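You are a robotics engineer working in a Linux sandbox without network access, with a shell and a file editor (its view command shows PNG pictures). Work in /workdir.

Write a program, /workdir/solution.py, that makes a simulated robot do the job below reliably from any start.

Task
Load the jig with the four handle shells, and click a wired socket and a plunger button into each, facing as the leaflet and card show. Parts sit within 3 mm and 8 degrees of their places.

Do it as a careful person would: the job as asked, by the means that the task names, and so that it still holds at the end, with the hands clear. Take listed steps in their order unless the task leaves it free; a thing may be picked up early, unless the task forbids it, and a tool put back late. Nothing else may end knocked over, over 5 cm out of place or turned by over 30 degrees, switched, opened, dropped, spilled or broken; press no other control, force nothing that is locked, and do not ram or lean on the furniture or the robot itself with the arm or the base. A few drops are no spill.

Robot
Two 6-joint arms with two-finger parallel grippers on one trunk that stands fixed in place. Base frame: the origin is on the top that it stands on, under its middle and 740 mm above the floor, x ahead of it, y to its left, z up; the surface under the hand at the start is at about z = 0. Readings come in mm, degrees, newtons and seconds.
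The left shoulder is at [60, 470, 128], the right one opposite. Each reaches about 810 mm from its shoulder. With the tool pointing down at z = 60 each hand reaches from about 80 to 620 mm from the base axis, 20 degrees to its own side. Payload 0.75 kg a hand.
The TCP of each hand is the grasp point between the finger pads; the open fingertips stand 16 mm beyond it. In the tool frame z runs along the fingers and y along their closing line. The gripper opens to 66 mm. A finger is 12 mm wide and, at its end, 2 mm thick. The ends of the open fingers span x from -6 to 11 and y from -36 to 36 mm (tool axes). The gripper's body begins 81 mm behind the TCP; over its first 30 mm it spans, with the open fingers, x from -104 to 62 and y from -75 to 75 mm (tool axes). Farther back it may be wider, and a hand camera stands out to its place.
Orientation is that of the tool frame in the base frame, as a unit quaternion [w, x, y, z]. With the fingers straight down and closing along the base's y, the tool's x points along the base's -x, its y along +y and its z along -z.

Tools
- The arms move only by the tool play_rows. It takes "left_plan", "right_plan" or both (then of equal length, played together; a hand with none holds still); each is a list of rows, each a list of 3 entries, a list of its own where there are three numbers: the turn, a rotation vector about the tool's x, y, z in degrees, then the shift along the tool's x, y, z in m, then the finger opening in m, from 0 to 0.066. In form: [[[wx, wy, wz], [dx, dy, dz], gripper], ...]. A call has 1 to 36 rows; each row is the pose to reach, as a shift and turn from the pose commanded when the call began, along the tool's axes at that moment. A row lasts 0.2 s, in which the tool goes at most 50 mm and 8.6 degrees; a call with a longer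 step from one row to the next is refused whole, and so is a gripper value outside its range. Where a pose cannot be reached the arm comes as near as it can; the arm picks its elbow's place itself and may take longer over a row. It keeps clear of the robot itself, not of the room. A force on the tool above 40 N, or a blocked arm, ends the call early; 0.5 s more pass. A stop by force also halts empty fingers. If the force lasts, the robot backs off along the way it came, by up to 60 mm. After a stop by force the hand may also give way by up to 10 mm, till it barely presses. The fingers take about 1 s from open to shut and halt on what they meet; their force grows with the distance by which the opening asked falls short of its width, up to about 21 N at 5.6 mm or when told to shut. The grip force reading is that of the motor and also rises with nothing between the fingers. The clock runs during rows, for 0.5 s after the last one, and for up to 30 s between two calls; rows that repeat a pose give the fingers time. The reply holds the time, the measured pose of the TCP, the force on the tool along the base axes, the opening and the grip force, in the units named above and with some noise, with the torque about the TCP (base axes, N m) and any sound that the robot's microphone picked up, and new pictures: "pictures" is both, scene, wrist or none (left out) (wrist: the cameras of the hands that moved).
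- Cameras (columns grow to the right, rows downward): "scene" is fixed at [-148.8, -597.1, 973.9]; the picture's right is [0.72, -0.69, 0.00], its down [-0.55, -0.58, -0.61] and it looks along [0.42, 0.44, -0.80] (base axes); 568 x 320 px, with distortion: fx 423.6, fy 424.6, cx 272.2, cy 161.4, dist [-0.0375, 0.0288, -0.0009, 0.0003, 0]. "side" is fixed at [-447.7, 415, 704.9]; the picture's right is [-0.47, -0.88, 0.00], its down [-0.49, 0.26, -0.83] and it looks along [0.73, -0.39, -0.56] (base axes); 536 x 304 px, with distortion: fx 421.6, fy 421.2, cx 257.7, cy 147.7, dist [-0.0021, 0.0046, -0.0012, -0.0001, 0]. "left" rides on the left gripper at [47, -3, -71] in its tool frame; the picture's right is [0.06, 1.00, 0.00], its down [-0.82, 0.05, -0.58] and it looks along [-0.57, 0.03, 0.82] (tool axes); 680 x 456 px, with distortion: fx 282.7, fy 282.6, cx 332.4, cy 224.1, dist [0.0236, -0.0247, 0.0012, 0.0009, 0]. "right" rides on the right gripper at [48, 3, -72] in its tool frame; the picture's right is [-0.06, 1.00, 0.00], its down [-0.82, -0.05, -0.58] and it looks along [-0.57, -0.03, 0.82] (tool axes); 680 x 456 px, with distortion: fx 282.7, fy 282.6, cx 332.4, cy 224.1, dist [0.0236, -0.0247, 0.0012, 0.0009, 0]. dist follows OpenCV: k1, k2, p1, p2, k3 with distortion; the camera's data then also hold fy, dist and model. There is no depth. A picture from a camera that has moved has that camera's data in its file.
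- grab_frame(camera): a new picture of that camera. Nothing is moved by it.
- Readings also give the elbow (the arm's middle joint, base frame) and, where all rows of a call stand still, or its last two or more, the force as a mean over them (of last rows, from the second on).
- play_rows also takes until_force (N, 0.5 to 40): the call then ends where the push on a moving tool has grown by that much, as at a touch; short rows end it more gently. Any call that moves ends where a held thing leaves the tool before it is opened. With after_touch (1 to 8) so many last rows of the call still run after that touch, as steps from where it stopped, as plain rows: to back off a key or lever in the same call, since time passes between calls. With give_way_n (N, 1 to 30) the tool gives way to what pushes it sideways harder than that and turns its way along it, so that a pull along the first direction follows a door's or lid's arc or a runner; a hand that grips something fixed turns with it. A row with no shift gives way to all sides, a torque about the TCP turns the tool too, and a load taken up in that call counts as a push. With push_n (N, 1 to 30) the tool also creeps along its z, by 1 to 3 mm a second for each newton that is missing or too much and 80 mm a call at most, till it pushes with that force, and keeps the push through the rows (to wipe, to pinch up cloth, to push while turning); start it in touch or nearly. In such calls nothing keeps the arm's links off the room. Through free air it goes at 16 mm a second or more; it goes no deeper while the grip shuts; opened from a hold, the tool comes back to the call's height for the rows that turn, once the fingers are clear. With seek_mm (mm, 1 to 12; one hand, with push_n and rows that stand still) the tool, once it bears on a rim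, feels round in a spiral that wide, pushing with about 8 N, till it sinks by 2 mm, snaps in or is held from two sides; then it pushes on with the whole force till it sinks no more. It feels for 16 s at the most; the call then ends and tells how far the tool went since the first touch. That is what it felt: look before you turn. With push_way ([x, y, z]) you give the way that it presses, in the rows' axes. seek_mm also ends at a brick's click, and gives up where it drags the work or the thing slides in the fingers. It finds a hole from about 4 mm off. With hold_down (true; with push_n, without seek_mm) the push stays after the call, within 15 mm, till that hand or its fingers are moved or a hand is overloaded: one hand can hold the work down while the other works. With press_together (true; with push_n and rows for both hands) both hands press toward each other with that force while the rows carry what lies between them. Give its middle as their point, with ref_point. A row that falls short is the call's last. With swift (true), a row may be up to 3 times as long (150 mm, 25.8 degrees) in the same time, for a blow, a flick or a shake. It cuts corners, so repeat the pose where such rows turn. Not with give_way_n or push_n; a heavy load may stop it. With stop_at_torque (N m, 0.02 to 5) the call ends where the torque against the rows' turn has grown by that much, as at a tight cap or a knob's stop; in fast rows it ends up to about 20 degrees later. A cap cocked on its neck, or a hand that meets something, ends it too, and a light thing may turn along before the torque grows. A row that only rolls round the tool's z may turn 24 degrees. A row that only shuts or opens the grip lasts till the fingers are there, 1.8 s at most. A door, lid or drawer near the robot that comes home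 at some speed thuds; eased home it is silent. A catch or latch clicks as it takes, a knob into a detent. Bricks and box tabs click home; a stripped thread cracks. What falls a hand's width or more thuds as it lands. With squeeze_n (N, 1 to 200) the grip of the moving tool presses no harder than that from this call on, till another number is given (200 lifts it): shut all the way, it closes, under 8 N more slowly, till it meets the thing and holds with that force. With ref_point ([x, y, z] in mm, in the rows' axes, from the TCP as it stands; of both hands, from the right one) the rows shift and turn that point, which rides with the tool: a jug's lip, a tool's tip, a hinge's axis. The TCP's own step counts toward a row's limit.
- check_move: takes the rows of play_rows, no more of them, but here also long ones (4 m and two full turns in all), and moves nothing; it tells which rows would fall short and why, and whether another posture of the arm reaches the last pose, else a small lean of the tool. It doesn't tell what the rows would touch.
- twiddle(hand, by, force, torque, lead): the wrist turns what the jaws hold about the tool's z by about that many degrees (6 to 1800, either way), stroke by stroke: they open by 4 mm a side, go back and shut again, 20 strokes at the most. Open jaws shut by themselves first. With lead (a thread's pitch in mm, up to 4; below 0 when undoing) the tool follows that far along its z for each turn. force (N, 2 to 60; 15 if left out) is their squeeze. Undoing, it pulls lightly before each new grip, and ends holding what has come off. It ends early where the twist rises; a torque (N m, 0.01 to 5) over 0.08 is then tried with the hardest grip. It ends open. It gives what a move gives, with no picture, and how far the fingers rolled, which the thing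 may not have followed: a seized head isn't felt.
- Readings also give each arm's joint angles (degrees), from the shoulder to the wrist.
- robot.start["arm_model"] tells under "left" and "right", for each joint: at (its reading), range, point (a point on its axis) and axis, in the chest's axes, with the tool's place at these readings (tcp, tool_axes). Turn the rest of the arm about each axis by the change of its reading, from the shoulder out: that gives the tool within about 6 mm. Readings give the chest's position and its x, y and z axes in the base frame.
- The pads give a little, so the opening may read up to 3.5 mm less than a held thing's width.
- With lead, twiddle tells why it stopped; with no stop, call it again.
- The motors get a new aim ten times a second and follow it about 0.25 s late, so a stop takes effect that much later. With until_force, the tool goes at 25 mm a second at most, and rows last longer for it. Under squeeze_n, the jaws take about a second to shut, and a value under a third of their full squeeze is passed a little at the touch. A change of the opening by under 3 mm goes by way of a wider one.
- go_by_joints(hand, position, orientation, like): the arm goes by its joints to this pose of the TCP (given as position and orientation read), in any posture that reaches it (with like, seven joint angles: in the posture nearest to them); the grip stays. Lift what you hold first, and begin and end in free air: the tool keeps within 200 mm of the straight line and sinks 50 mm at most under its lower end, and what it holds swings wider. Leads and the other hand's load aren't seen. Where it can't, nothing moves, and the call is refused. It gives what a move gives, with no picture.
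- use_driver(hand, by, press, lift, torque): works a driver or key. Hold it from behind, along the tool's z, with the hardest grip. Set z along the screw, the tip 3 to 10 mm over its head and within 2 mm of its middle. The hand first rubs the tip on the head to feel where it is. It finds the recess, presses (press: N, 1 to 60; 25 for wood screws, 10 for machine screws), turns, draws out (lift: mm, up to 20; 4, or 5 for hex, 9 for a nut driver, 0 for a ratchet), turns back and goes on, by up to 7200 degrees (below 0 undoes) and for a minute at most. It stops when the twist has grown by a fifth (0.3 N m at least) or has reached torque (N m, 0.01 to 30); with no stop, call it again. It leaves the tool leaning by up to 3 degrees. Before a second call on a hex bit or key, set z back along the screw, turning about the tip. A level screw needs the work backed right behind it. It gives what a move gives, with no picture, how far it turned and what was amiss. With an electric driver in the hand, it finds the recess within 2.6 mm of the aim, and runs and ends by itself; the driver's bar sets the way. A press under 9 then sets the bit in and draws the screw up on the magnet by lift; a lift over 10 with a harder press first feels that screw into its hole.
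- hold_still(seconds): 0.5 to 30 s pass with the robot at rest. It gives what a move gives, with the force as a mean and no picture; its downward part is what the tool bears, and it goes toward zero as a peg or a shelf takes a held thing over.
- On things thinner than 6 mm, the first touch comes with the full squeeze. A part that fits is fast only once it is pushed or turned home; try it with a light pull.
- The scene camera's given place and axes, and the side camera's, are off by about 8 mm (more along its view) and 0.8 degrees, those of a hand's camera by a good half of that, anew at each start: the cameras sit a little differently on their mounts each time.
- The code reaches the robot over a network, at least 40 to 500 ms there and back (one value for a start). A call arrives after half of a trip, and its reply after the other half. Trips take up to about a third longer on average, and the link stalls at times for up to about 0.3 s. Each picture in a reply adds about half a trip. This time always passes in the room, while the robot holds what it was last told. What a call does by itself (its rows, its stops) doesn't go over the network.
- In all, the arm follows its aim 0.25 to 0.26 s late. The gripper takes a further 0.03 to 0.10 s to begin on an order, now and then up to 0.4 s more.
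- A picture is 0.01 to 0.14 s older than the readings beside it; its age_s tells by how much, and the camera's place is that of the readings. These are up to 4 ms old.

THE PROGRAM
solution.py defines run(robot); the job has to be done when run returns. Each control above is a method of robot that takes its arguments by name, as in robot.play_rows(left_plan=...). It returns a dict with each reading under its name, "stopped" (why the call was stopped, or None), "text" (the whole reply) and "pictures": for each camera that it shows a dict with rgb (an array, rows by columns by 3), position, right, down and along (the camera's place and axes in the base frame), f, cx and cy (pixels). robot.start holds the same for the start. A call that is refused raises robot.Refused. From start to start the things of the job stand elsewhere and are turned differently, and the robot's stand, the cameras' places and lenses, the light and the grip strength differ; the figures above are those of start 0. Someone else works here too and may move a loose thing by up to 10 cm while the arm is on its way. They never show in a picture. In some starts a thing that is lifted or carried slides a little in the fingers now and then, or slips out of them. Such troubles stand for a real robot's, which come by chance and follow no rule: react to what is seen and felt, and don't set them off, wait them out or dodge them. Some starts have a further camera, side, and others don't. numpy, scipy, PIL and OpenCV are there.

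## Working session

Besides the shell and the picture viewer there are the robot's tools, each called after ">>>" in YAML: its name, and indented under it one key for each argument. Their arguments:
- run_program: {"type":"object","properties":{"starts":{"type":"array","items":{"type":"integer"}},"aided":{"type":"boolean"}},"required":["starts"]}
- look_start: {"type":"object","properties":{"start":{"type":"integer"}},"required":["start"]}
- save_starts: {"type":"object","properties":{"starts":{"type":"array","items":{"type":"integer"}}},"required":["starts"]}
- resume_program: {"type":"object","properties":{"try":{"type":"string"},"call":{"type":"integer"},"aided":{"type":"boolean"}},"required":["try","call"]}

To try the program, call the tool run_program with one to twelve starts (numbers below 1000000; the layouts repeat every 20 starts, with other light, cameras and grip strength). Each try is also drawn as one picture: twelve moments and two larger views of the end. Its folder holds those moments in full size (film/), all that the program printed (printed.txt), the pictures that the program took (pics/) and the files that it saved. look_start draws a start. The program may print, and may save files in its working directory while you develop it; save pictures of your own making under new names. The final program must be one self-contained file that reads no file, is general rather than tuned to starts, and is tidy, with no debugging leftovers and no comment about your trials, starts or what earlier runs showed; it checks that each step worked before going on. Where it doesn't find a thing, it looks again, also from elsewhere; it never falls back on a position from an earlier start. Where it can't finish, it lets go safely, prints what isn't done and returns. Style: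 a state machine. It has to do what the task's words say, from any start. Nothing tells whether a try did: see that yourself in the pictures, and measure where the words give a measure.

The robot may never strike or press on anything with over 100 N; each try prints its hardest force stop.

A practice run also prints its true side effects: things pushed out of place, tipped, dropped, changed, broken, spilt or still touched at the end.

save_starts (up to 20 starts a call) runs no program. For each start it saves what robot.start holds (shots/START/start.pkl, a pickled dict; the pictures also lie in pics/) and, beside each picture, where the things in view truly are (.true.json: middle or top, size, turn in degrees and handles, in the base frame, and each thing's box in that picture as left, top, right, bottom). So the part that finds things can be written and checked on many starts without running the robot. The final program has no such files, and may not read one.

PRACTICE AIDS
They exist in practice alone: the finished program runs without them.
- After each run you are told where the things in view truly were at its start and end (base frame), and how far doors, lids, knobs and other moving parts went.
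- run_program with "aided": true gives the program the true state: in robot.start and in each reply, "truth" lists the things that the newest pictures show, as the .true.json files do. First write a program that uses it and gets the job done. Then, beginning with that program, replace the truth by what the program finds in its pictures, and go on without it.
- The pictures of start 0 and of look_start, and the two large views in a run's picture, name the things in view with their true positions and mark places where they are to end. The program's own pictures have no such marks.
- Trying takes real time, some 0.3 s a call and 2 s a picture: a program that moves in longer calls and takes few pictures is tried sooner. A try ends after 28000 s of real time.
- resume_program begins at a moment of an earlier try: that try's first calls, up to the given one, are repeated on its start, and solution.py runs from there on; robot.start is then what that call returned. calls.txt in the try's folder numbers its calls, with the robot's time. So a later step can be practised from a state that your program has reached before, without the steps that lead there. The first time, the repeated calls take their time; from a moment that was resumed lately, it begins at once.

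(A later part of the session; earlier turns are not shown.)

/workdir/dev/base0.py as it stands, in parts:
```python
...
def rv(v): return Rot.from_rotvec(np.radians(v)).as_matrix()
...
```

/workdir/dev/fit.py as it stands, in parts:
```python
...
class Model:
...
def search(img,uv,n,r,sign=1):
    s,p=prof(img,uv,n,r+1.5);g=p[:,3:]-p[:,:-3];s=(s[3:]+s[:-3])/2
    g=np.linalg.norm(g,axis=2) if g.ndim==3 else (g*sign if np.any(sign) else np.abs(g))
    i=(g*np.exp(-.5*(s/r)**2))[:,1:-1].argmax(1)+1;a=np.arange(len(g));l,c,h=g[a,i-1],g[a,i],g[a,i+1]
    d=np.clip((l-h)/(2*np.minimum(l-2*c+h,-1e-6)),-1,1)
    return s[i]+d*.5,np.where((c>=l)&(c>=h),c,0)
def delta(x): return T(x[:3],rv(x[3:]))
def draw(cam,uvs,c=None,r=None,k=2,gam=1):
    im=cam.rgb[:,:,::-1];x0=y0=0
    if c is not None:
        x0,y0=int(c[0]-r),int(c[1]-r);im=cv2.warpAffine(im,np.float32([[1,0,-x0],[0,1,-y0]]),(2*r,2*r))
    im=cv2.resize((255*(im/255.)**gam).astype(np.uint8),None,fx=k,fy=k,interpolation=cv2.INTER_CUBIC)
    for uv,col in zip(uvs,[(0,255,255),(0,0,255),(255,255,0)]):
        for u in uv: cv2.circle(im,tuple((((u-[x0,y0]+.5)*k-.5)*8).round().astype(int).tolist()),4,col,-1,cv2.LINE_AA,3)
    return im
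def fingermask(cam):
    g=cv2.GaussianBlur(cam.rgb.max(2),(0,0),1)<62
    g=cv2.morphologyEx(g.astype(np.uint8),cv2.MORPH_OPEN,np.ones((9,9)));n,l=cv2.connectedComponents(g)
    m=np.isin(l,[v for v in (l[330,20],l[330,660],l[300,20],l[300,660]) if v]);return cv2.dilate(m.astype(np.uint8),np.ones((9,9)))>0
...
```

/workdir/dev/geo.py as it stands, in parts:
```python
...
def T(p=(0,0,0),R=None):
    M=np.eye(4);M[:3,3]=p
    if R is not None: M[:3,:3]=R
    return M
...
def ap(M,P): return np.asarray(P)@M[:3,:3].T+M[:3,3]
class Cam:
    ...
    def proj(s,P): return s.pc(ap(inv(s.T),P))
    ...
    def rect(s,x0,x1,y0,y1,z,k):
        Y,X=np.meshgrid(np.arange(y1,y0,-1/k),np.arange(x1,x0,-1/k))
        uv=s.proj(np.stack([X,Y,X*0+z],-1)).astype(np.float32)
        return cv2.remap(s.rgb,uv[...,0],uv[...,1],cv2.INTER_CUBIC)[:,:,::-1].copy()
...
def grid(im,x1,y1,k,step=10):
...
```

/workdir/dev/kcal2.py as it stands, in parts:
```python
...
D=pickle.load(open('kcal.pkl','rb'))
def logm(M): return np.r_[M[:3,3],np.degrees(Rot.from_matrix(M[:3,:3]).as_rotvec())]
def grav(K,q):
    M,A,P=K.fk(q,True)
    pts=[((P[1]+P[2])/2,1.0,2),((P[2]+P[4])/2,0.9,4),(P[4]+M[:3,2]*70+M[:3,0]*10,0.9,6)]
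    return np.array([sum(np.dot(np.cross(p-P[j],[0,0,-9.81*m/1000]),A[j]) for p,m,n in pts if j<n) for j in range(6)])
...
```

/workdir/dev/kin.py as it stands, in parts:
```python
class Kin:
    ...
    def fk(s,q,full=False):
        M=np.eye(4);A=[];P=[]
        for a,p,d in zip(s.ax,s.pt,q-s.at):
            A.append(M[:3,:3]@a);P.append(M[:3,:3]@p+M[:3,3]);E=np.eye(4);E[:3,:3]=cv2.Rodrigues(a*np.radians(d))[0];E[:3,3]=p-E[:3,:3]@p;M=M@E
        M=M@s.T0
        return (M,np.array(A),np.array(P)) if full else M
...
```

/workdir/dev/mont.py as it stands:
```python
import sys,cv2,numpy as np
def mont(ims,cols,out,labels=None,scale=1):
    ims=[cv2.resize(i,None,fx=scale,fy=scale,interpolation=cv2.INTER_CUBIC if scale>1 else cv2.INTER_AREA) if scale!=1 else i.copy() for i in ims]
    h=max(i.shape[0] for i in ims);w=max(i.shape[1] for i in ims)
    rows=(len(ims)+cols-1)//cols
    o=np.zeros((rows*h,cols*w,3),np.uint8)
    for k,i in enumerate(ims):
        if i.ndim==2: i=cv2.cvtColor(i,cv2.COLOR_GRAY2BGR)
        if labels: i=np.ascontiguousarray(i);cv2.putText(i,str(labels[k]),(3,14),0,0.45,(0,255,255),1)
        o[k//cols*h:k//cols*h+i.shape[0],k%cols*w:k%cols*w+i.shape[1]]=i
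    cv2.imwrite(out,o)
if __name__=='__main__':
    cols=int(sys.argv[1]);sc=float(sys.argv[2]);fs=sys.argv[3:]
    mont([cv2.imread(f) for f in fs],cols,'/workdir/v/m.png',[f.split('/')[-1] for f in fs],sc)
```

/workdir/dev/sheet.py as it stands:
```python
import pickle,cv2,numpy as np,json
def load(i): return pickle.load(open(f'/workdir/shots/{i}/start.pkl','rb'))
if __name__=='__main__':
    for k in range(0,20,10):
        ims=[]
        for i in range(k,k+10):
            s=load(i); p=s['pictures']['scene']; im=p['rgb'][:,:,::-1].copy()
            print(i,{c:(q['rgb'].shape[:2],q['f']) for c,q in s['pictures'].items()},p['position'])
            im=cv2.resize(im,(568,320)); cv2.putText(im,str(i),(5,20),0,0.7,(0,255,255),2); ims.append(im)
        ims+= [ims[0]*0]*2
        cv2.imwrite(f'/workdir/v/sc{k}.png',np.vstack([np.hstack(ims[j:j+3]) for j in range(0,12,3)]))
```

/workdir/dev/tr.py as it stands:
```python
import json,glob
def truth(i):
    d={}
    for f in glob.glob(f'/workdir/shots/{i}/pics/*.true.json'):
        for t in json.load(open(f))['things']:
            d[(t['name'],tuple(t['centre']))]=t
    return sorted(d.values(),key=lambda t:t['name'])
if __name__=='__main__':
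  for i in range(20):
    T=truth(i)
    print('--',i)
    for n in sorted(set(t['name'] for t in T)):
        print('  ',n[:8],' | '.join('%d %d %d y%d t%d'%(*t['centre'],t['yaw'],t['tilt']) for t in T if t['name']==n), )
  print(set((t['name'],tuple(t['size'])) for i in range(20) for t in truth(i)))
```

View /workdir/v/m.png

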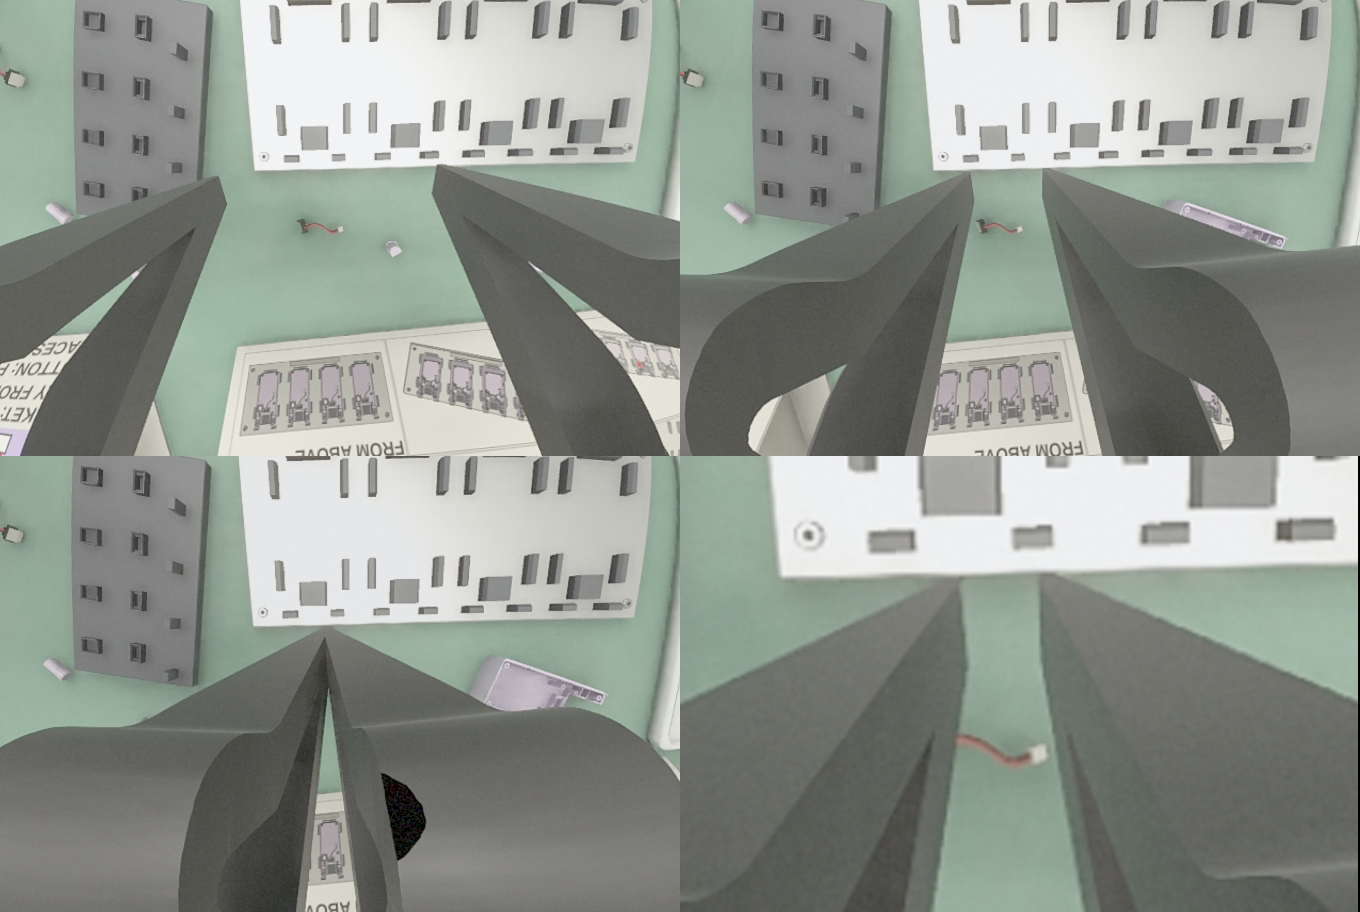

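```bash
cd /workdir/dev; cat > fingcal.py <<'E'
from kcal2 import *
LN=pickle.load(open('lens.pkl','rb'))
def handeye(key):
    kv,rows=D[key];K=Kin.__new__(Kin);K.__dict__.update(kv);R=[d for d in rows if 'M' in d][4:24];Ms=LN[key][1]
    C0=np.mean([inv(d['Tm'])@d['Tc'] for d in R],0);C0[:3,:3]=Rot.from_matrix(C0[:3,:3]).as_matrix();J0=R[0]['Tc']@Ms[0];J0=T([*J0[:2,3],10],rv([0,0,logm(J0)[5]]))
    def f(x):
        o=[logm(inv(K.fk(d['qm']+x[9:15]))@(J0@delta([x[0],x[1],0,0,0,x[2]])@inv(M)@inv(C0@delta(x[3:9])))) for d,M in zip(R,Ms)]
        return np.r_[(np.array(o)*[1,1,1,3,3,3]).ravel()*4,x[3:6]/4,x[6:9]/.5,x[9:]/3]
    x=least_squares(f,np.zeros(15),max_nfev=8).x;return C0@delta(x[3:9]),C0
def fing(p,w):
    x0,x1,zt,y0,y1,X0,X1,Y0,Y1,zo=p
    v=np.array([[x,y+w/2,zt+(zo if y==y1 else 0)] for x in (x0,x1) for y in (y0,y1)]+[[x,y+w/2,-20] for x in (X0,X1) for y in (Y0,Y1)])
    return [v,v*[1,-1,1]]
data=[];C=[]
for n,key in enumerate(D):
    run,h=key;c,c0=handeye(key);C.append(c);print(key,c[:3,3],c0[:3,3],c0[:3,:3].round(4).tolist())
    L=pickle.load(open(f'/workdir/runs/{run}/log.pkl','rb'))
    for t,s,p,R,r in [l for l in L[1:] if l[1]==h and l[4].get('pictures')][:8]:
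        cam=Cam(r['pictures'][h]);k=LN[key][0];cam.K[0,0],cam.K[1,1],cam.K[0,2],cam.K[1,2]=k[:4];cam.d[:4]=k[4:8]/100
        if r[h+'_grip_width']>2: data.append((n,cam,r[h+'_grip_width'],cv2.GaussianBlur(cam.rgb.astype(np.float32).mean(2),(0,0),.6)))
p=np.array([-6,6,16,0,2,-13,13,1,16,0.]);rz=np.zeros((4,6))
lines=[(3,7),(2,3),(0,2),(0,4)]
def pts(p,w):
    out=[]
    for v in fing(p,w):
        for (a,b),t in zip(lines,(np.linspace(.08,.75,14),np.array([.5]),np.linspace(.2,.8,6),np.linspace(.08,.9,14))): out.append(np.c_[v[a]+(v[b]-v[a])*t[:,None],np.tile(v[b]-v[a],(len(t),1)),np.tile(v.mean(0),(len(t),1))])
    return np.vstack(out)
for r in (14,12,8,6,4,3,2,2):
    cs=[]
    for n,cam,w,G in data:
        M=inv(delta(rz[n])@C[n]);Q=pts(p,w);uv=cam.pc(ap(M,Q[:,:3]));tg=cam.pc(ap(M,Q[:,:3]+Q[:,3:6]*.001))-uv;nr=np.c_[-tg[:,1],tg[:,0]]/np.linalg.norm(tg,axis=1)[:,None]
        nr*=np.sign(((uv-cam.pc(ap(M,Q[:,6:])))*nr).sum(1))[:,None];o,s=search(G,uv,nr,r);cs.append((uv+nr*o[:,None],nr,s>10))
    def f(x): return np.r_[np.concatenate([((cam.pc(ap(inv(delta(x[10+6*n:][:6])@C[n]),pts(x[:10],w)[:,:3]))-t)*nr).sum(1)*k for (n,cam,w,G),(t,nr,k) in zip(data,cs)]),(x[10:].reshape(4,6)*[3,3,3,10,10,.3]).ravel(),x[9]]
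    s=least_squares(f,np.r_[p,rz.ravel()],loss='soft_l1',f_scale=r/8,max_nfev=15);p=s.x[:10];rz=s.x[10:].reshape(4,6);print(r,p,np.median(np.abs(s.fun[s.fun!=0])))
print(rz)
res=s.fun[:-25].reshape(len(data),-1);print(np.median(res,0))
mont([draw(cam,[cam.pc(ap(inv(delta(rz[n])@C[n]),pts(p,w)[:,:3]))],(335,230),140,3,.5) for n,cam,w,G in (data[14],data[16])],2,'/workdir/v/m.png')
E
python3 fingcal.py
```

```text
('005_start3', 'right') [ 46.57   0.19 -66.2 ] [ 47.69   2.75 -71.17] [[-0.0599, -0.816, -0.5749], [0.9982, -0.0492, -0.0341], [-0.0005, -0.5759, 0.8175]]
('005_start3', 'left') [ 48.72  -3.67 -74.43] [ 47.4   -2.94 -72.02] [[0.0597, -0.8174, -0.573], [0.9982, 0.0486, 0.0347], [-0.0005, -0.574, 0.8188]]
('005_start13', 'right') [ 43.56   3.89 -64.13] [ 47.74   2.95 -70.91] [[-0.0598, -0.8168, -0.5738], [0.9982, -0.0489, -0.0345], [0.0001, -0.5748, 0.8183]]
('005_start13', 'left') [ 49.7   -5.59 -78.08] [ 47.65  -2.96 -72.13] [[0.0597, -0.8166, -0.5742], [0.9982, 0.0491, 0.0339], [0.0005, -0.5752, 0.818]]
14 [ -1.69   8.15  15.65   0.04   1.42 -13.97  15.5    3.32  17.58   2.03] 0.2507548036357725
12 [ -1.42   7.96  15.72  -0.09   1.44 -14.11  15.73   3.42  17.13   2.52] 0.2315599498059564
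8 [ -1.36   8.22  15.7   -0.09   1.12 -14.12  15.7    3.45  17.34   1.8 ] 0.161299032949052
6 [ -1.36   8.43  15.68  -0.09   1.06 -14.11  15.67   3.45  17.54   1.05] 0.14266025443767696
4 [ -1.36   8.54  15.71  -0.08   1.29 -14.15  15.68   3.46  17.55   0.36] 0.12940563391581938
3 [ -1.37   8.6   15.69  -0.08   1.5  -14.14  15.7    3.45  17.5   -0.03] 0.12974060391414882
2 [ -1.38   8.55  15.69  -0.08   1.55 -14.11  15.69   3.43  17.5    0.04] 0.12714189855516073
2 [ -1.37   8.56  15.68  -0.08   1.54 -14.11  15.68   3.44  17.52   0.03] 0.12506013480289158
[[-0.26 -0.1   0.91  0.09  0.04  0.18]
 [ 0.08  0.08 -0.56 -0.09 -0.02  0.1 ]
 [ 0.08  0.07  0.02  0.1  -0.01 -0.09]
 [-0.04  0.16 -0.02 -0.02  0.   -0.04]]
[ 0.    0.    0.    0.   -0.03  0.01 -0.03 -0.04 -0.04  0.01  0.03  0.    0.02 -0.02 -0.01 -0.04  0.03 -0.03  0.03 -0.06 -0.04  0.02 -0.01  0.06  0.1   0.   -0.02  0.
  0.   -0.03  0.01 -0.02  0.    0.   -0.02  0.    0.    0.06  0.01 -0.01 -0.03 -0.04 -0.06  0.    0.01 -0.   -0.    0.   -0.04 -0.    0.01 -0.01 -0.    0.    0.02  0.03
  0.   -0.04  0.   -0.02  0.06 -0.03 -0.07  0.02 -0.03  0.04  0.04  0.05 -0.03  0.  ]
```

```bash
cd /workdir/dev; python3 - <<'E'
from kcal2 import *
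for key,(kv,rows) in D.items():
    K=Kin.__new__(Kin);K.__dict__.update(kv);X=[];Y=[];G=[]
    for d in rows:
        M,A,P=K.fk(d['qm'],True);Y.append(np.cross(A,M[:3,3]-P)@np.array(d['F'])/1000+A@d['Tq']);X.append(d['qm']-d['qc']);G.append(grav(K,d['qm']))
    X,Y,G=map(np.array,(X,Y,G));print(key)
    for j in range(6):
        A=np.c_[X[:,j],G[:,j],np.ones(len(X))];c=np.linalg.lstsq(A,Y[:,j],rcond=None)[0];c2=np.polyfit(X[:,j],Y[:,j],1)
        print('  ',j,c.round(3),'res',(A@c-Y[:,j]).std().round(3),'| nog',c2,(np.polyval(c2,X[:,j])-Y[:,j]).std().round(3),'err range',np.percentile(X[:,j],[3,15,50,85,97]),'tau',np.percentile(Y[:,j],[3,97]))
kv,rows=D['005_start13','right']
print(np.array([[d['qc'][0],d['qm'][0],d['qc'][2],d['qm'][2],d['qc'][5],d['qm'][5]] for d in rows[49:68]]))
E
```

```text
('005_start3', 'right')
   0 [ 1.13  0.   -0.11] res 0.423 | nog [ 1.13 -0.11] 0.423 err range [-0.2  -0.08  0.05  0.28  0.35] tau [-0.84  0.77]
   1 [ 0.06 -0.07  0.84] res 1.577 | nog [0.07 0.32] 1.577 err range [-1.02 -0.86  0.09  1.12  1.55] tau [-2.34  2.74]
   2 [  6.57  11.73 -45.52] res 2.213 | nog [ 6.43 -1.03] 2.318 err range [-0.47 -0.37  0.04  0.6   0.83] tau [-5.06  5.13]
   3 [0.28 0.13 0.09] res 0.168 | nog [0.3  0.08] 0.168 err range [-0.36 -0.32 -0.23 -0.18  0.04] tau [-0.26  0.31]
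   4 [-4.55 10.77 -0.2 ] res 1.826 | nog [-3.85 -0.77] 1.921 err range [-0.63 -0.48 -0.13  0.21  0.31] tau [-3.55  3.29]
   5 [ 0.06 -0.57 -0.01] res 0.036 | nog [ 0.06 -0.01] 0.036 err range [-0.49  0.12  0.28  0.55  0.7 ] tau [-0.06  0.07]
('005_start3', 'left')
   0 [ 0.98  0.   -0.01] res 0.348 | nog [ 0.98 -0.01] 0.348 err range [-0.15 -0.08  0.06  0.24  0.32] tau [-0.58  0.8 ]
   1 [ 0.03  0.17 -0.99] res 1.792 | nog [0.03 0.37] 1.798 err range [-0.49 -0.36  0.59  1.7   1.87] tau [-2.54  3.32]
   2 [ 6.39 -0.32  1.51] res 2.374 | nog [6.4  0.31] 2.374 err range [-0.7  -0.56 -0.16  0.58  0.74] tau [-5.37  5.77]
   3 [ 0.16 -0.06  0.06] res 0.157 | nog [0.15 0.06] 0.157 err range [-0.45 -0.32 -0.24 -0.16  0.03] tau [-0.3  0.3]
   4 [ -4.35 -11.54  -0.44] res 1.708 | nog [-4.49  0.31] 1.842 err range [-0.39 -0.28  0.15  0.43  0.66] tau [-3.57  3.52]
   5 [ 0.13 -0.73 -0.01] res 0.029 | nog [ 0.13 -0.01] 0.03 err range [-0.2   0.01  0.14  0.37  0.49] tau [-0.06  0.08]
('005_start13', 'right')
   0 [0.64 0.   0.  ] res 0.41 | nog [0.64 0.  ] 0.41 err range [-0.17 -0.07  0.09  0.24  0.39] tau [-0.54  0.71]
   1 [-0.21 -0.05  0.84] res 1.952 | nog [-0.2   0.46] 1.952 err range [-0.55 -0.39  0.32  1.44  1.86] tau [-2.81  3.17]
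   2 [  7.4    9.71 -35.12] res 2.353 | nog [7.52 1.73] 2.4 err range [-0.97 -0.74 -0.15  0.36  0.6 ] tau [-5.68  6.1 ]
   3 [-0.02  1.25  0.08] res 0.146 | nog [0.33 0.14] 0.164 err range [-0.58 -0.48 -0.42 -0.35 -0.19] tau [-0.27  0.29]
   4 [-4.33  4.45  1.21] res 2.197 | nog [-4.15  0.91] 2.207 err range [-0.41 -0.06  0.19  0.51  0.72] tau [-3.78  3.68]
   5 [ 0.09  0.47 -0.02] res 0.027 | nog [ 0.09 -0.02] 0.027 err range [-0.14 -0.04  0.16  0.45  0.65] tau [-0.06  0.07]
('005_start13', 'left')
   0 [0.78 0.   0.05] res 0.483 | nog [0.78 0.05] 0.483 err range [-0.27 -0.16  0.05  0.19  0.27] tau [-0.61  0.64]
   1 [-0.04  0.03  0.28] res 1.842 | nog [-0.05  0.51] 1.842 err range [-0.97 -0.82  0.21  1.21  1.46] tau [-2.25  3.87]
   2 [  6.62  13.35 -51.41] res 2.364 | nog [ 6.62 -0.77] 2.458 err range [-0.57 -0.42 -0.08  0.7   0.88] tau [-5.67  6.07]
   3 [0.59 0.75 0.06] res 0.182 | nog [0.68 0.02] 0.192 err range [-0.31 -0.18 -0.08 -0.01  0.14] tau [-0.47  0.28]
   4 [ -4.81 -12.97  -1.04] res 2.13 | nog [-4.71 -0.33] 2.205 err range [-0.59 -0.37  0.03  0.27  0.4 ] tau [-3.87  3.89]
   5 [0.08 0.41 0.01] res 0.031 | nog [0.08 0.01] 0.031 err range [-0.52 -0.46 -0.13  0.02  0.51] tau [-0.07  0.06]
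[[60.36 60.53 75.96 76.39 60.31 60.71]
 [60.48 60.57 75.38 75.44 60.43 60.75]
 [60.59 60.65 74.79 74.95 60.54 60.72]
 [60.71 60.66 74.19 74.5  60.66 60.72]
 [60.82 60.7  73.59 73.84 60.77 60.65]
 [60.93 60.81 72.98 73.22 60.89 60.76]
 [60.82 60.82 73.59 73.19 60.77 60.76]
 [60.71 60.85 74.19 73.59 60.66 60.8 ]
 [60.59 60.86 74.79 74.05 60.54 60.8 ]
 [60.48 60.7  75.38 74.69 60.43 60.88]
 [60.36 60.54 75.96 75.45 60.31 60.7 ]
 [60.24 60.41 76.54 76.08 60.19 60.57]
 [60.13 60.38 77.12 76.48 60.08 60.55]
 [60.01 60.31 77.69 76.94 59.96 60.48]
 [59.89 60.16 78.25 77.46 59.84 60.32]
 [59.77 60.11 78.81 77.82 59.72 60.27]
 [59.65 59.84 79.36 78.45 59.59 60.  ]
 [59.52 59.69 79.91 79.15 59.47 59.86]
 [59.65 59.66 79.36 79.27 59.59 59.81]]
```

```bash
cd /workdir/dev; python3 - <<'E'
from kcal2 import *
for key,(kv,rows) in D.items():
    K=Kin.__new__(Kin);K.__dict__.update(kv)
    for mode in ('full','pos','damp'):
        best=None
        for lam in ((0,) if mode!='damp' else (1e-4,3e-4,1e-3,3e-3,1e-2)):
          for L in ((1,) if mode!='damp' else (.03,.1,.3,1)):
            X=[];Y=[]
            for d in rows:
                M,A,P=K.fk(d['qm'],True);Jt=np.c_[np.cross(A,M[:3,3]-P)/1000,A*L]
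                B=inv(Jt)[:3] if mode=='full' else np.linalg.pinv(Jt[:,:3]) if mode=='pos' else np.linalg.solve(Jt.T@Jt+lam*np.eye(6),Jt.T)[:3]
                X.append(np.c_[B*(d['qm']-d['qc']),B,B[:,1:3]*grav(K,d['qm'])[1:3]]);Y.append(d['F'])
            X=np.vstack(X);Y=np.concatenate(Y);c=np.linalg.lstsq(X,Y,rcond=None)[0];s=(X@c-Y).reshape(-1,3).std(0)
            if best is None or s.sum()<best[0].sum(): best=(s,c,lam,L)
        print(key,mode,*best)
E
```

```text
('005_start3', 'right') full [3.66 5.37 2.25] [ -0.87   2.18   1.73  20.23   1.16   1.51  -0.76   2.18 -28.94   7.98   0.95   0.35  -0.14   7.8 ] 0 1
('005_start3', 'right') pos [4.16 5.78 3.49] [    1.6      2.37    11.64     0.59     4.33 -7979.51    -1.7      2.68   -49.26     3.4      3.05 -7207.04    -0.18    11.92] 0 1
('005_start3', 'right') damp [3.03 4.23 2.37] [ 0.61  3.21  4.14 11.11  1.81  0.65 -1.98  3.26 -9.71  3.14 -0.41  1.76 -0.47  2.27] 0.01 1
('005_start3', 'left') full [3.02 4.52 2.12] [ 0.16  2.52  2.53  7.61  0.52  0.58  2.99  8.62  1.86  0.6   3.47 -3.02 -0.77  0.53] 0 1
('005_start3', 'left') pos [3.34 5.21 4.68] [    2.5      2.33    10.6     10.38     3.02  -808.27     5.29    15.73   -11.28   -10.64    21.46 -1532.7     -0.78    -1.24] 0 1
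('005_start3', 'left') damp [3.03 4.54 2.13] [ 0.16  2.53  2.55  7.59  0.53  0.58  3.01  8.61  1.91  0.6   3.45 -3.04 -0.77  0.51] 0.0001 1
('005_start13', 'right') full [2.84 4.36 2.2 ] [-0.46  2.28  3.64  0.82 -0.97  0.96  0.52  6.03 -7.81  0.97  1.32 -0.66 -0.71  2.59] 0 1
('005_start13', 'right') pos [3.17 5.4  3.33] [   1.97    2.07   14.9     4.91    9.11 1608.96    2.7    10.62  -56.75   -4.87   20.7  -620.08   -0.03   11.15] 0 1
('005_start13', 'right') damp [2.84 4.36 2.21] [-0.46  2.29  3.66  0.83 -0.97  0.96  0.54  6.03 -7.88  0.96  1.32 -0.68 -0.72  2.61] 0.0001 1
('005_start13', 'left') full [2.52 4.13 2.22] [  0.55   2.35   2.94  -1.86   0.3    0.7    7.68  -1.03 -19.45  -6.66  -1.99  -7.52  -0.1    4.54] 0 1
('005_start13', 'left') pos [3.82 5.51 3.39] [   1.71    2.36   12.89   17.49    7.23 1233.18    7.61    3.01  -55.59  -16.63    3.97 -791.35   -0.14   13.5 ] 0 1
('005_start13', 'left') damp [2.52 4.13 2.22] [  0.53   2.37   2.96  -1.73   0.3    0.71   7.73  -0.96 -19.39  -6.67  -1.94  -7.56  -0.1    4.54] 0.0001 1
```

```bash
cd /workdir/dev; cat > shell1.py <<'E'
from kcal2 import *
LN=pickle.load(open('lens.pkl','rb'))
def views(run):
    out=[]
    for h in ('right','left'):
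        L=pickle.load(open(f'/workdir/runs/{run}/log.pkl','rb'));k,Ms=LN[run,h]
        for M,r in zip(Ms,[r for t,s,p,R,r in L[1:] if s==h and r.get('pictures')][4:24]):
            c=Cam(r['pictures'][h]);c.K[0,0],c.K[1,1],c.K[0,2],c.K[1,2]=k[:4];c.d[:4]=k[4:8]/100;c.T=inv(M);out.append(c)
    return out
def plane(c,S,o,u,v,nu,nv,k):
    a,b=np.meshgrid(np.arange(nu*k)/k,np.arange(nv*k)/k);uv=c.proj(ap(S,np.array(o)+a[...,None]*u+b[...,None]*v)).astype(np.float32)
    return cv2.remap(c.rgb,uv[...,0],uv[...,1],cv2.INTER_CUBIC)[:,:,::-1].copy()
if __name__=='__main__':
    V=views('005_start13');S=T([119,79,-10],rv([0,0,70]))
    for i,c in enumerate(V):
        e=ap(inv(S),c.T[:3,3]);uv=c.proj(ap(S,[[-50,0,13],[50,0,13]]));u=uv.round().astype(int)
        if (uv>5).all() and (uv[:,0]<675).all() and (uv[:,1]<450).all() and not fingermask(c)[u[:,1],u[:,0]].any(): print(i,e.round(0))
    mont([grid(V[i].rect(70,180,10,150,17,3),180,150,3) for i in (24,26,28)],3,'/workdir/v/m.png')
E
python3 shell1.py
```

```text
0 [-185.   -2.  249.]
1 [-216.  -81.  219.]
2 [-215.  -34.  207.]
3 [-208.  122.  198.]
4 [-256.   60.  188.]
6 [-245.  120.  223.]
8 [-252.  122.  238.]
10 [-237.   82.  188.]
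14 [-248.   25.  196.]
17 [-301. -156.  223.]
20 [-15.  62. 268.]
21 [-77.  51. 283.]
22 [-153.  111.  170.]
23 [-150.  131.  179.]
24 [ 60.  38. 174.]
26 [ 13. -37. 194.]
27 [116.  -8. 213.]
28 [-101.  137.  193.]
29 [-100.  103.  256.]
30 [ 17. 147. 218.]
31 [ 32. 133. 200.]
32 [ 84.  89. 224.]
33 [ 23.  68. 171.]
35 [ 16. 167. 186.]
36 [-106.  178.  192.]
37 [ 96. -26. 221.]
38 [-67.  73. 270.]
```

View /workdir/v/m.png

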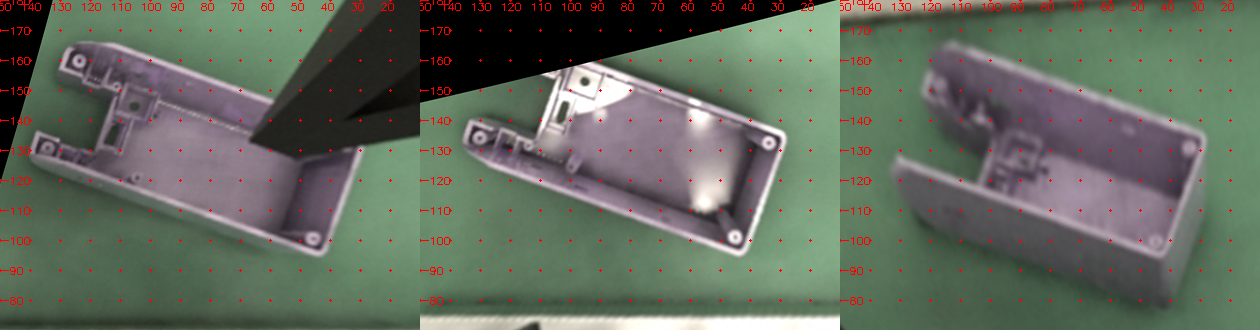

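```bash
cd /workdir/dev; python3 - <<'E'
from fit import *
from sheet import load
from tr import truth
def dense(V):
    m=Model([V]);return np.vstack([m.V[a]+(m.V[b]-m.V[a])*np.linspace(0,1,40)[:,None] for a,b in m.E])
ims=[]
for i,n in ((12,'scene'),(4,'scene'),(6,'scene'),(18,'scene')):
    c=Cam(load(i)['pictures'][n]);P=[np.array([[-t*.45,0,50+t] for t in range(0,700,8)]),np.array([[52*np.cos(a),52*np.sin(a),z] for a in np.arange(0,6.3,.1) for z in (0,35)])];Q=[]
    for t in truth(i):
        if t['name'] in('leaflet','detail card'):
            w=t['size'][0]/2;Q.append(ap(T([*t['centre'][:2],0],rv([0,0,t['yaw']])),dense(np.array([[x,y,z] for x in (-w,w) for y,z in ((-96,0),(96,0),(55,265))],float))))
    ims.append(draw(c,[c.proj(np.vstack(P)),c.proj(np.vstack(Q))],k=1.5))
mont(ims,2,'/workdir/v/m.png')
E
```

```text
(no output)
```

View /workdir/v/m.png

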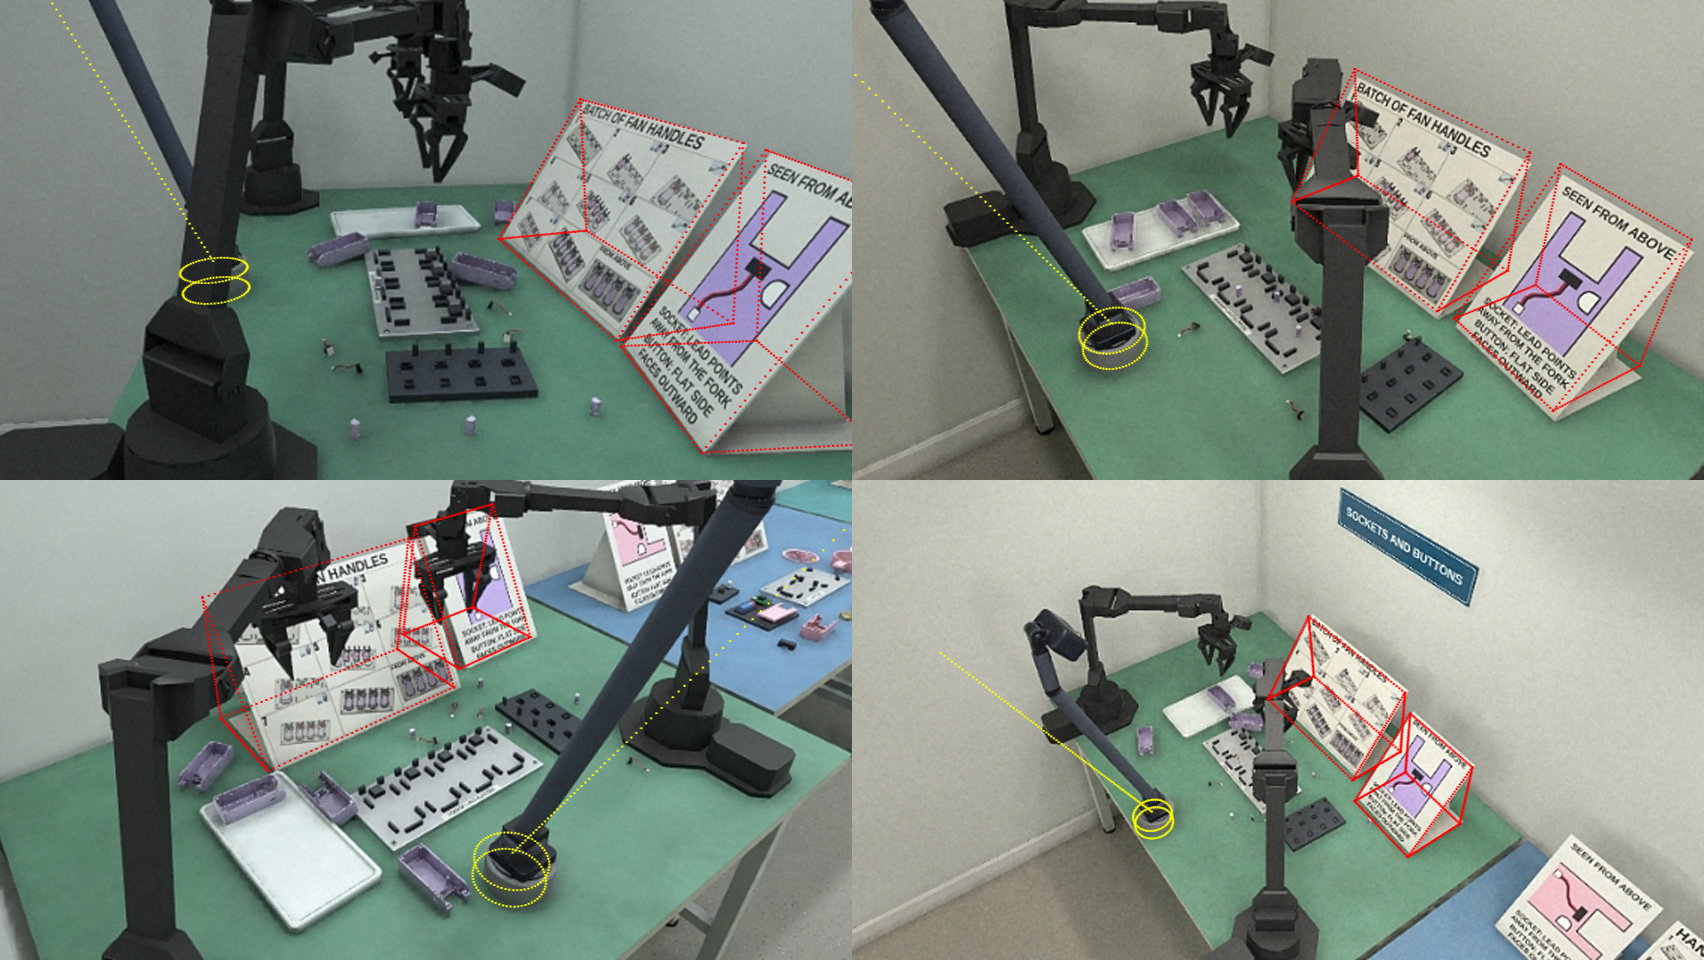

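```bash
cd /workdir; ls; ls dev runs; wc -l dev/*.py solution.py; cat dev/base0.py; cat dev/kin.py; cat dev/geo.py
```

```text
dev
pics
runs
shots
solution.py
start0
v
dev:
base0.py
fingcal.py
fit.py
geo.py
jig.pkl
jigcal.py
k3.py
kcal.pkl
kcal.py
kcal2.py
kin.py
lens.pkl
lens.py
mont.py
sheet.py
shell0.py
shell1.py
tr.py

runs:
002_start1
003_start0
004_start0
005_start13
005_start3
   32 dev/base0.py
   37 dev/fingcal.py
   73 dev/fit.py
   44 dev/geo.py
   52 dev/jigcal.py
   27 dev/k3.py
   45 dev/kcal.py
   27 dev/kcal2.py
   18 dev/kin.py
   25 dev/lens.py
   14 dev/mont.py
   11 dev/sheet.py
   23 dev/shell0.py
   18 dev/shell1.py
   14 dev/tr.py
   70 solution.py
  530 total
import numpy as np, cv2, pickle, time
from scipy.spatial.transform import Rotation as Rot
def qR(q): return Rot.from_quat([q[1],q[2],q[3],q[0]]).as_matrix()
def Rq(R):
    q=Rot.from_matrix(R).as_quat(); return [float(q[3]),float(q[0]),float(q[1]),float(q[2])]
def rv(v): return Rot.from_rotvec(np.radians(v)).as_matrix()
DOWN=np.diag([-1.,1,-1])
def down(yaw,pitch=0,roll=0): return rv([0,0,yaw])@DOWN@rv([0,pitch,0])@rv([roll,0,0])
LOG=[]
class Arm:
    def __init__(s,robot,side):
        s.r=robot;s.side=side;s.last=robot.start
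        s.p=np.array(s.last[side+'_position'],float);s.R=qR(s.last[side+'_orientation']);s.g=s.last[side+'_grip_width']
    def meas(s): return np.array(s.last[s.side+'_position'],float),qR(s.last[s.side+'_orientation'])
    def move(s,p=None,R=None,g=None,step=40,hold=0,pictures='none',tag='',**kw):
        p=s.p if p is None else np.array(p,float);R=s.R if R is None else R;g=s.g if g is None else g
        w=np.degrees(Rot.from_matrix(s.R.T@R).as_rotvec());d=s.R.T@(p-s.p)
        n=int(max(1,np.ceil(np.linalg.norm(d)/step),np.ceil(np.linalg.norm(w)/8)))
        rows=[[list(map(float,w*k/n)),list(map(float,d*k/n/1000)),min(g,66)/1000] for k in range(1,n+1)]
        rows+=[rows[-1]]*hold
        s.last=s.r.play_rows(**{s.side+'_plan':rows},pictures=pictures,**kw)
        s.p,s.R,s.g=p,R,g
        mp,mR=s.meas()
        print(s.side,tag,'t=%.1f'%s.last['time'],'cmd',p.round(1),'err',(mp-p).round(1),np.degrees(Rot.from_matrix(mR@R.T).as_rotvec()).round(1),'F',s.last[s.side+'_contact_force'],'w',s.last[s.side+'_grip_width'],s.last['stopped'])
        LOG.append((tag,s.side,p,R,s.last))
        return s.last
    def look(s,target,dist,R,tag=''):
        c=np.array([47.5,0,-71.5]);a=np.array([-.57,0,.82])
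        return s.move(np.array(target)-R@(c+a*dist),R,pictures='wrist',tag=tag,hold=1)
def save(): pickle.dump(LOG,open('log.pkl','wb'))
def reach(side,p,R):
    sh=np.array([60,470 if side=='left' else -470,128.]);return np.linalg.norm(np.array(p)-R[:,2]*199.75-sh)
class Kin:
    def __init__(s,model,chest=(0,0,128)):
        k=[0,1,3,4,5,6];s.at=np.array(model['at'])[k];s.rng=np.array(model['range'])[k]
        s.pt=np.array(model['point'])[k]+chest;s.ax=np.array(model['axis'])[k];s.ax/=np.linalg.norm(s.ax,axis=1)[:,None]
        s.T0=np.eye(4);s.T0[:3,:3]=Rot.from_matrix(np.array(model['tool_axes']).T).as_matrix();s.T0[:3,3]=np.array(model['tcp'])+chest
    def fk(s,q,full=False):
        M=np.eye(4);A=[];P=[]
        for a,p,d in zip(s.ax,s.pt,q-s.at):
            A.append(M[:3,:3]@a);P.append(M[:3,:3]@p+M[:3,3]);E=np.eye(4);E[:3,:3]=cv2.Rodrigues(a*np.radians(d))[0];E[:3,3]=p-E[:3,:3]@p;M=M@E
        M=M@s.T0
        return (M,np.array(A),np.array(P)) if full else M
    def ik(s,G,q):
        q=np.array(q,float)
        for _ in range(40):
            M,A,P=s.fk(q,True);e=np.r_[G[:3,3]-M[:3,3],200*Rot.from_matrix(G[:3,:3]@M[:3,:3].T).as_rotvec()]
            if np.abs(e).max()<1e-3: return q
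            J=np.c_[np.cross(A,M[:3,3]-P),200*A].T;d=np.degrees(np.linalg.solve(J.T@J+np.eye(6),J.T@e));q+=d*min(1,25/np.abs(d).max())
        return None
import numpy as np,cv2,pickle,json,sys
from scipy.spatial.transform import Rotation as Rot
sys.path.insert(0,'/workdir/dev')
from mont import mont
np.set_printoptions(suppress=True,precision=2,linewidth=170)
def rv(v): return Rot.from_rotvec(np.radians(v)).as_matrix()
def T(p=(0,0,0),R=None):
    M=np.eye(4);M[:3,3]=p
    if R is not None: M[:3,:3]=R
    return M
inv=np.linalg.inv
def ap(M,P): return np.asarray(P)@M[:3,:3].T+M[:3,3]
class Cam:
    def __init__(s,d,rgb=None):
        s.rgb=d['rgb'] if rgb is None else rgb
        R=Rot.from_matrix(np.array([d['right'],d['down'],d['along']]).T).as_matrix()
        s.T=T(d['position'],R);s.K=np.array([[d['f'],0,d['cx']],[0,d['fy'],d['cy']],[0,0,1.]]);s.d=np.array(d['dist'],float)
    def pc(s,P):
        x=P[...,0]/P[...,2];y=P[...,1]/P[...,2];r=np.minimum(x*x+y*y,2.6);k1,k2,p1,p2,k3=s.d;f=1+k1*r+k2*r*r
        return np.stack([(x*f+2*p1*x*y+p2*(r+2*x*x))*s.K[0,0]+s.K[0,2],(y*f+p1*(r+2*y*y)+2*p2*x*y)*s.K[1,1]+s.K[1,2]],-1)
    def proj(s,P): return s.pc(ap(inv(s.T),P))
    def ray(s,uv):
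        u=cv2.undistortPointsIter(np.array(uv,float).reshape(-1,1,2),s.K,s.d,None,None,(3,30,1e-6)).reshape(-1,2)
        d=np.c_[u,np.ones(len(u))]@s.T[:3,:3].T
        return d/np.linalg.norm(d,axis=1)[:,None]
    def hit(s,uv,z):
        d=s.ray(uv);return s.T[:3,3]+d*((z-s.T[2,3])/d[:,2])[:,None]
    def rect(s,x0,x1,y0,y1,z,k):
        Y,X=np.meshgrid(np.arange(y1,y0,-1/k),np.arange(x1,x0,-1/k))
        uv=s.proj(np.stack([X,Y,X*0+z],-1)).astype(np.float32)
        return cv2.remap(s.rgb,uv[...,0],uv[...,1],cv2.INTER_CUBIC)[:,:,::-1].copy()
def pic(run,name):
    import glob
    f=glob.glob(f'/workdir/runs/{run}*/pics/{name}*.png')[0]
    return Cam(json.load(open(f[:-3]+'json')),cv2.imread(f)[:,:,::-1].copy())
def grid(im,x1,y1,k,step=10):
    im=im.copy()
    for x in np.arange(np.floor(x1/step)*step,x1-im.shape[0]/k,-step):
        r=int(round((x1-x)*k));cv2.line(im,(0,r),(8,r),(0,0,255));cv2.putText(im,'%g'%x,(9,r+4),0,.35,(0,0,255))
        for y in np.arange(np.floor(y1/step)*step,y1-im.shape[1]/k,-step):
            cv2.circle(im,(int(round((y1-y)*k)),r),1,(0,0,255),-1)
    for y in np.arange(np.floor(y1/step)*step,y1-im.shape[1]/k,-step):
        c=int(round((y1-y)*k));cv2.putText(im,'%g'%y,(c-10,10),0,.35,(0,0,255))
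    return im
```

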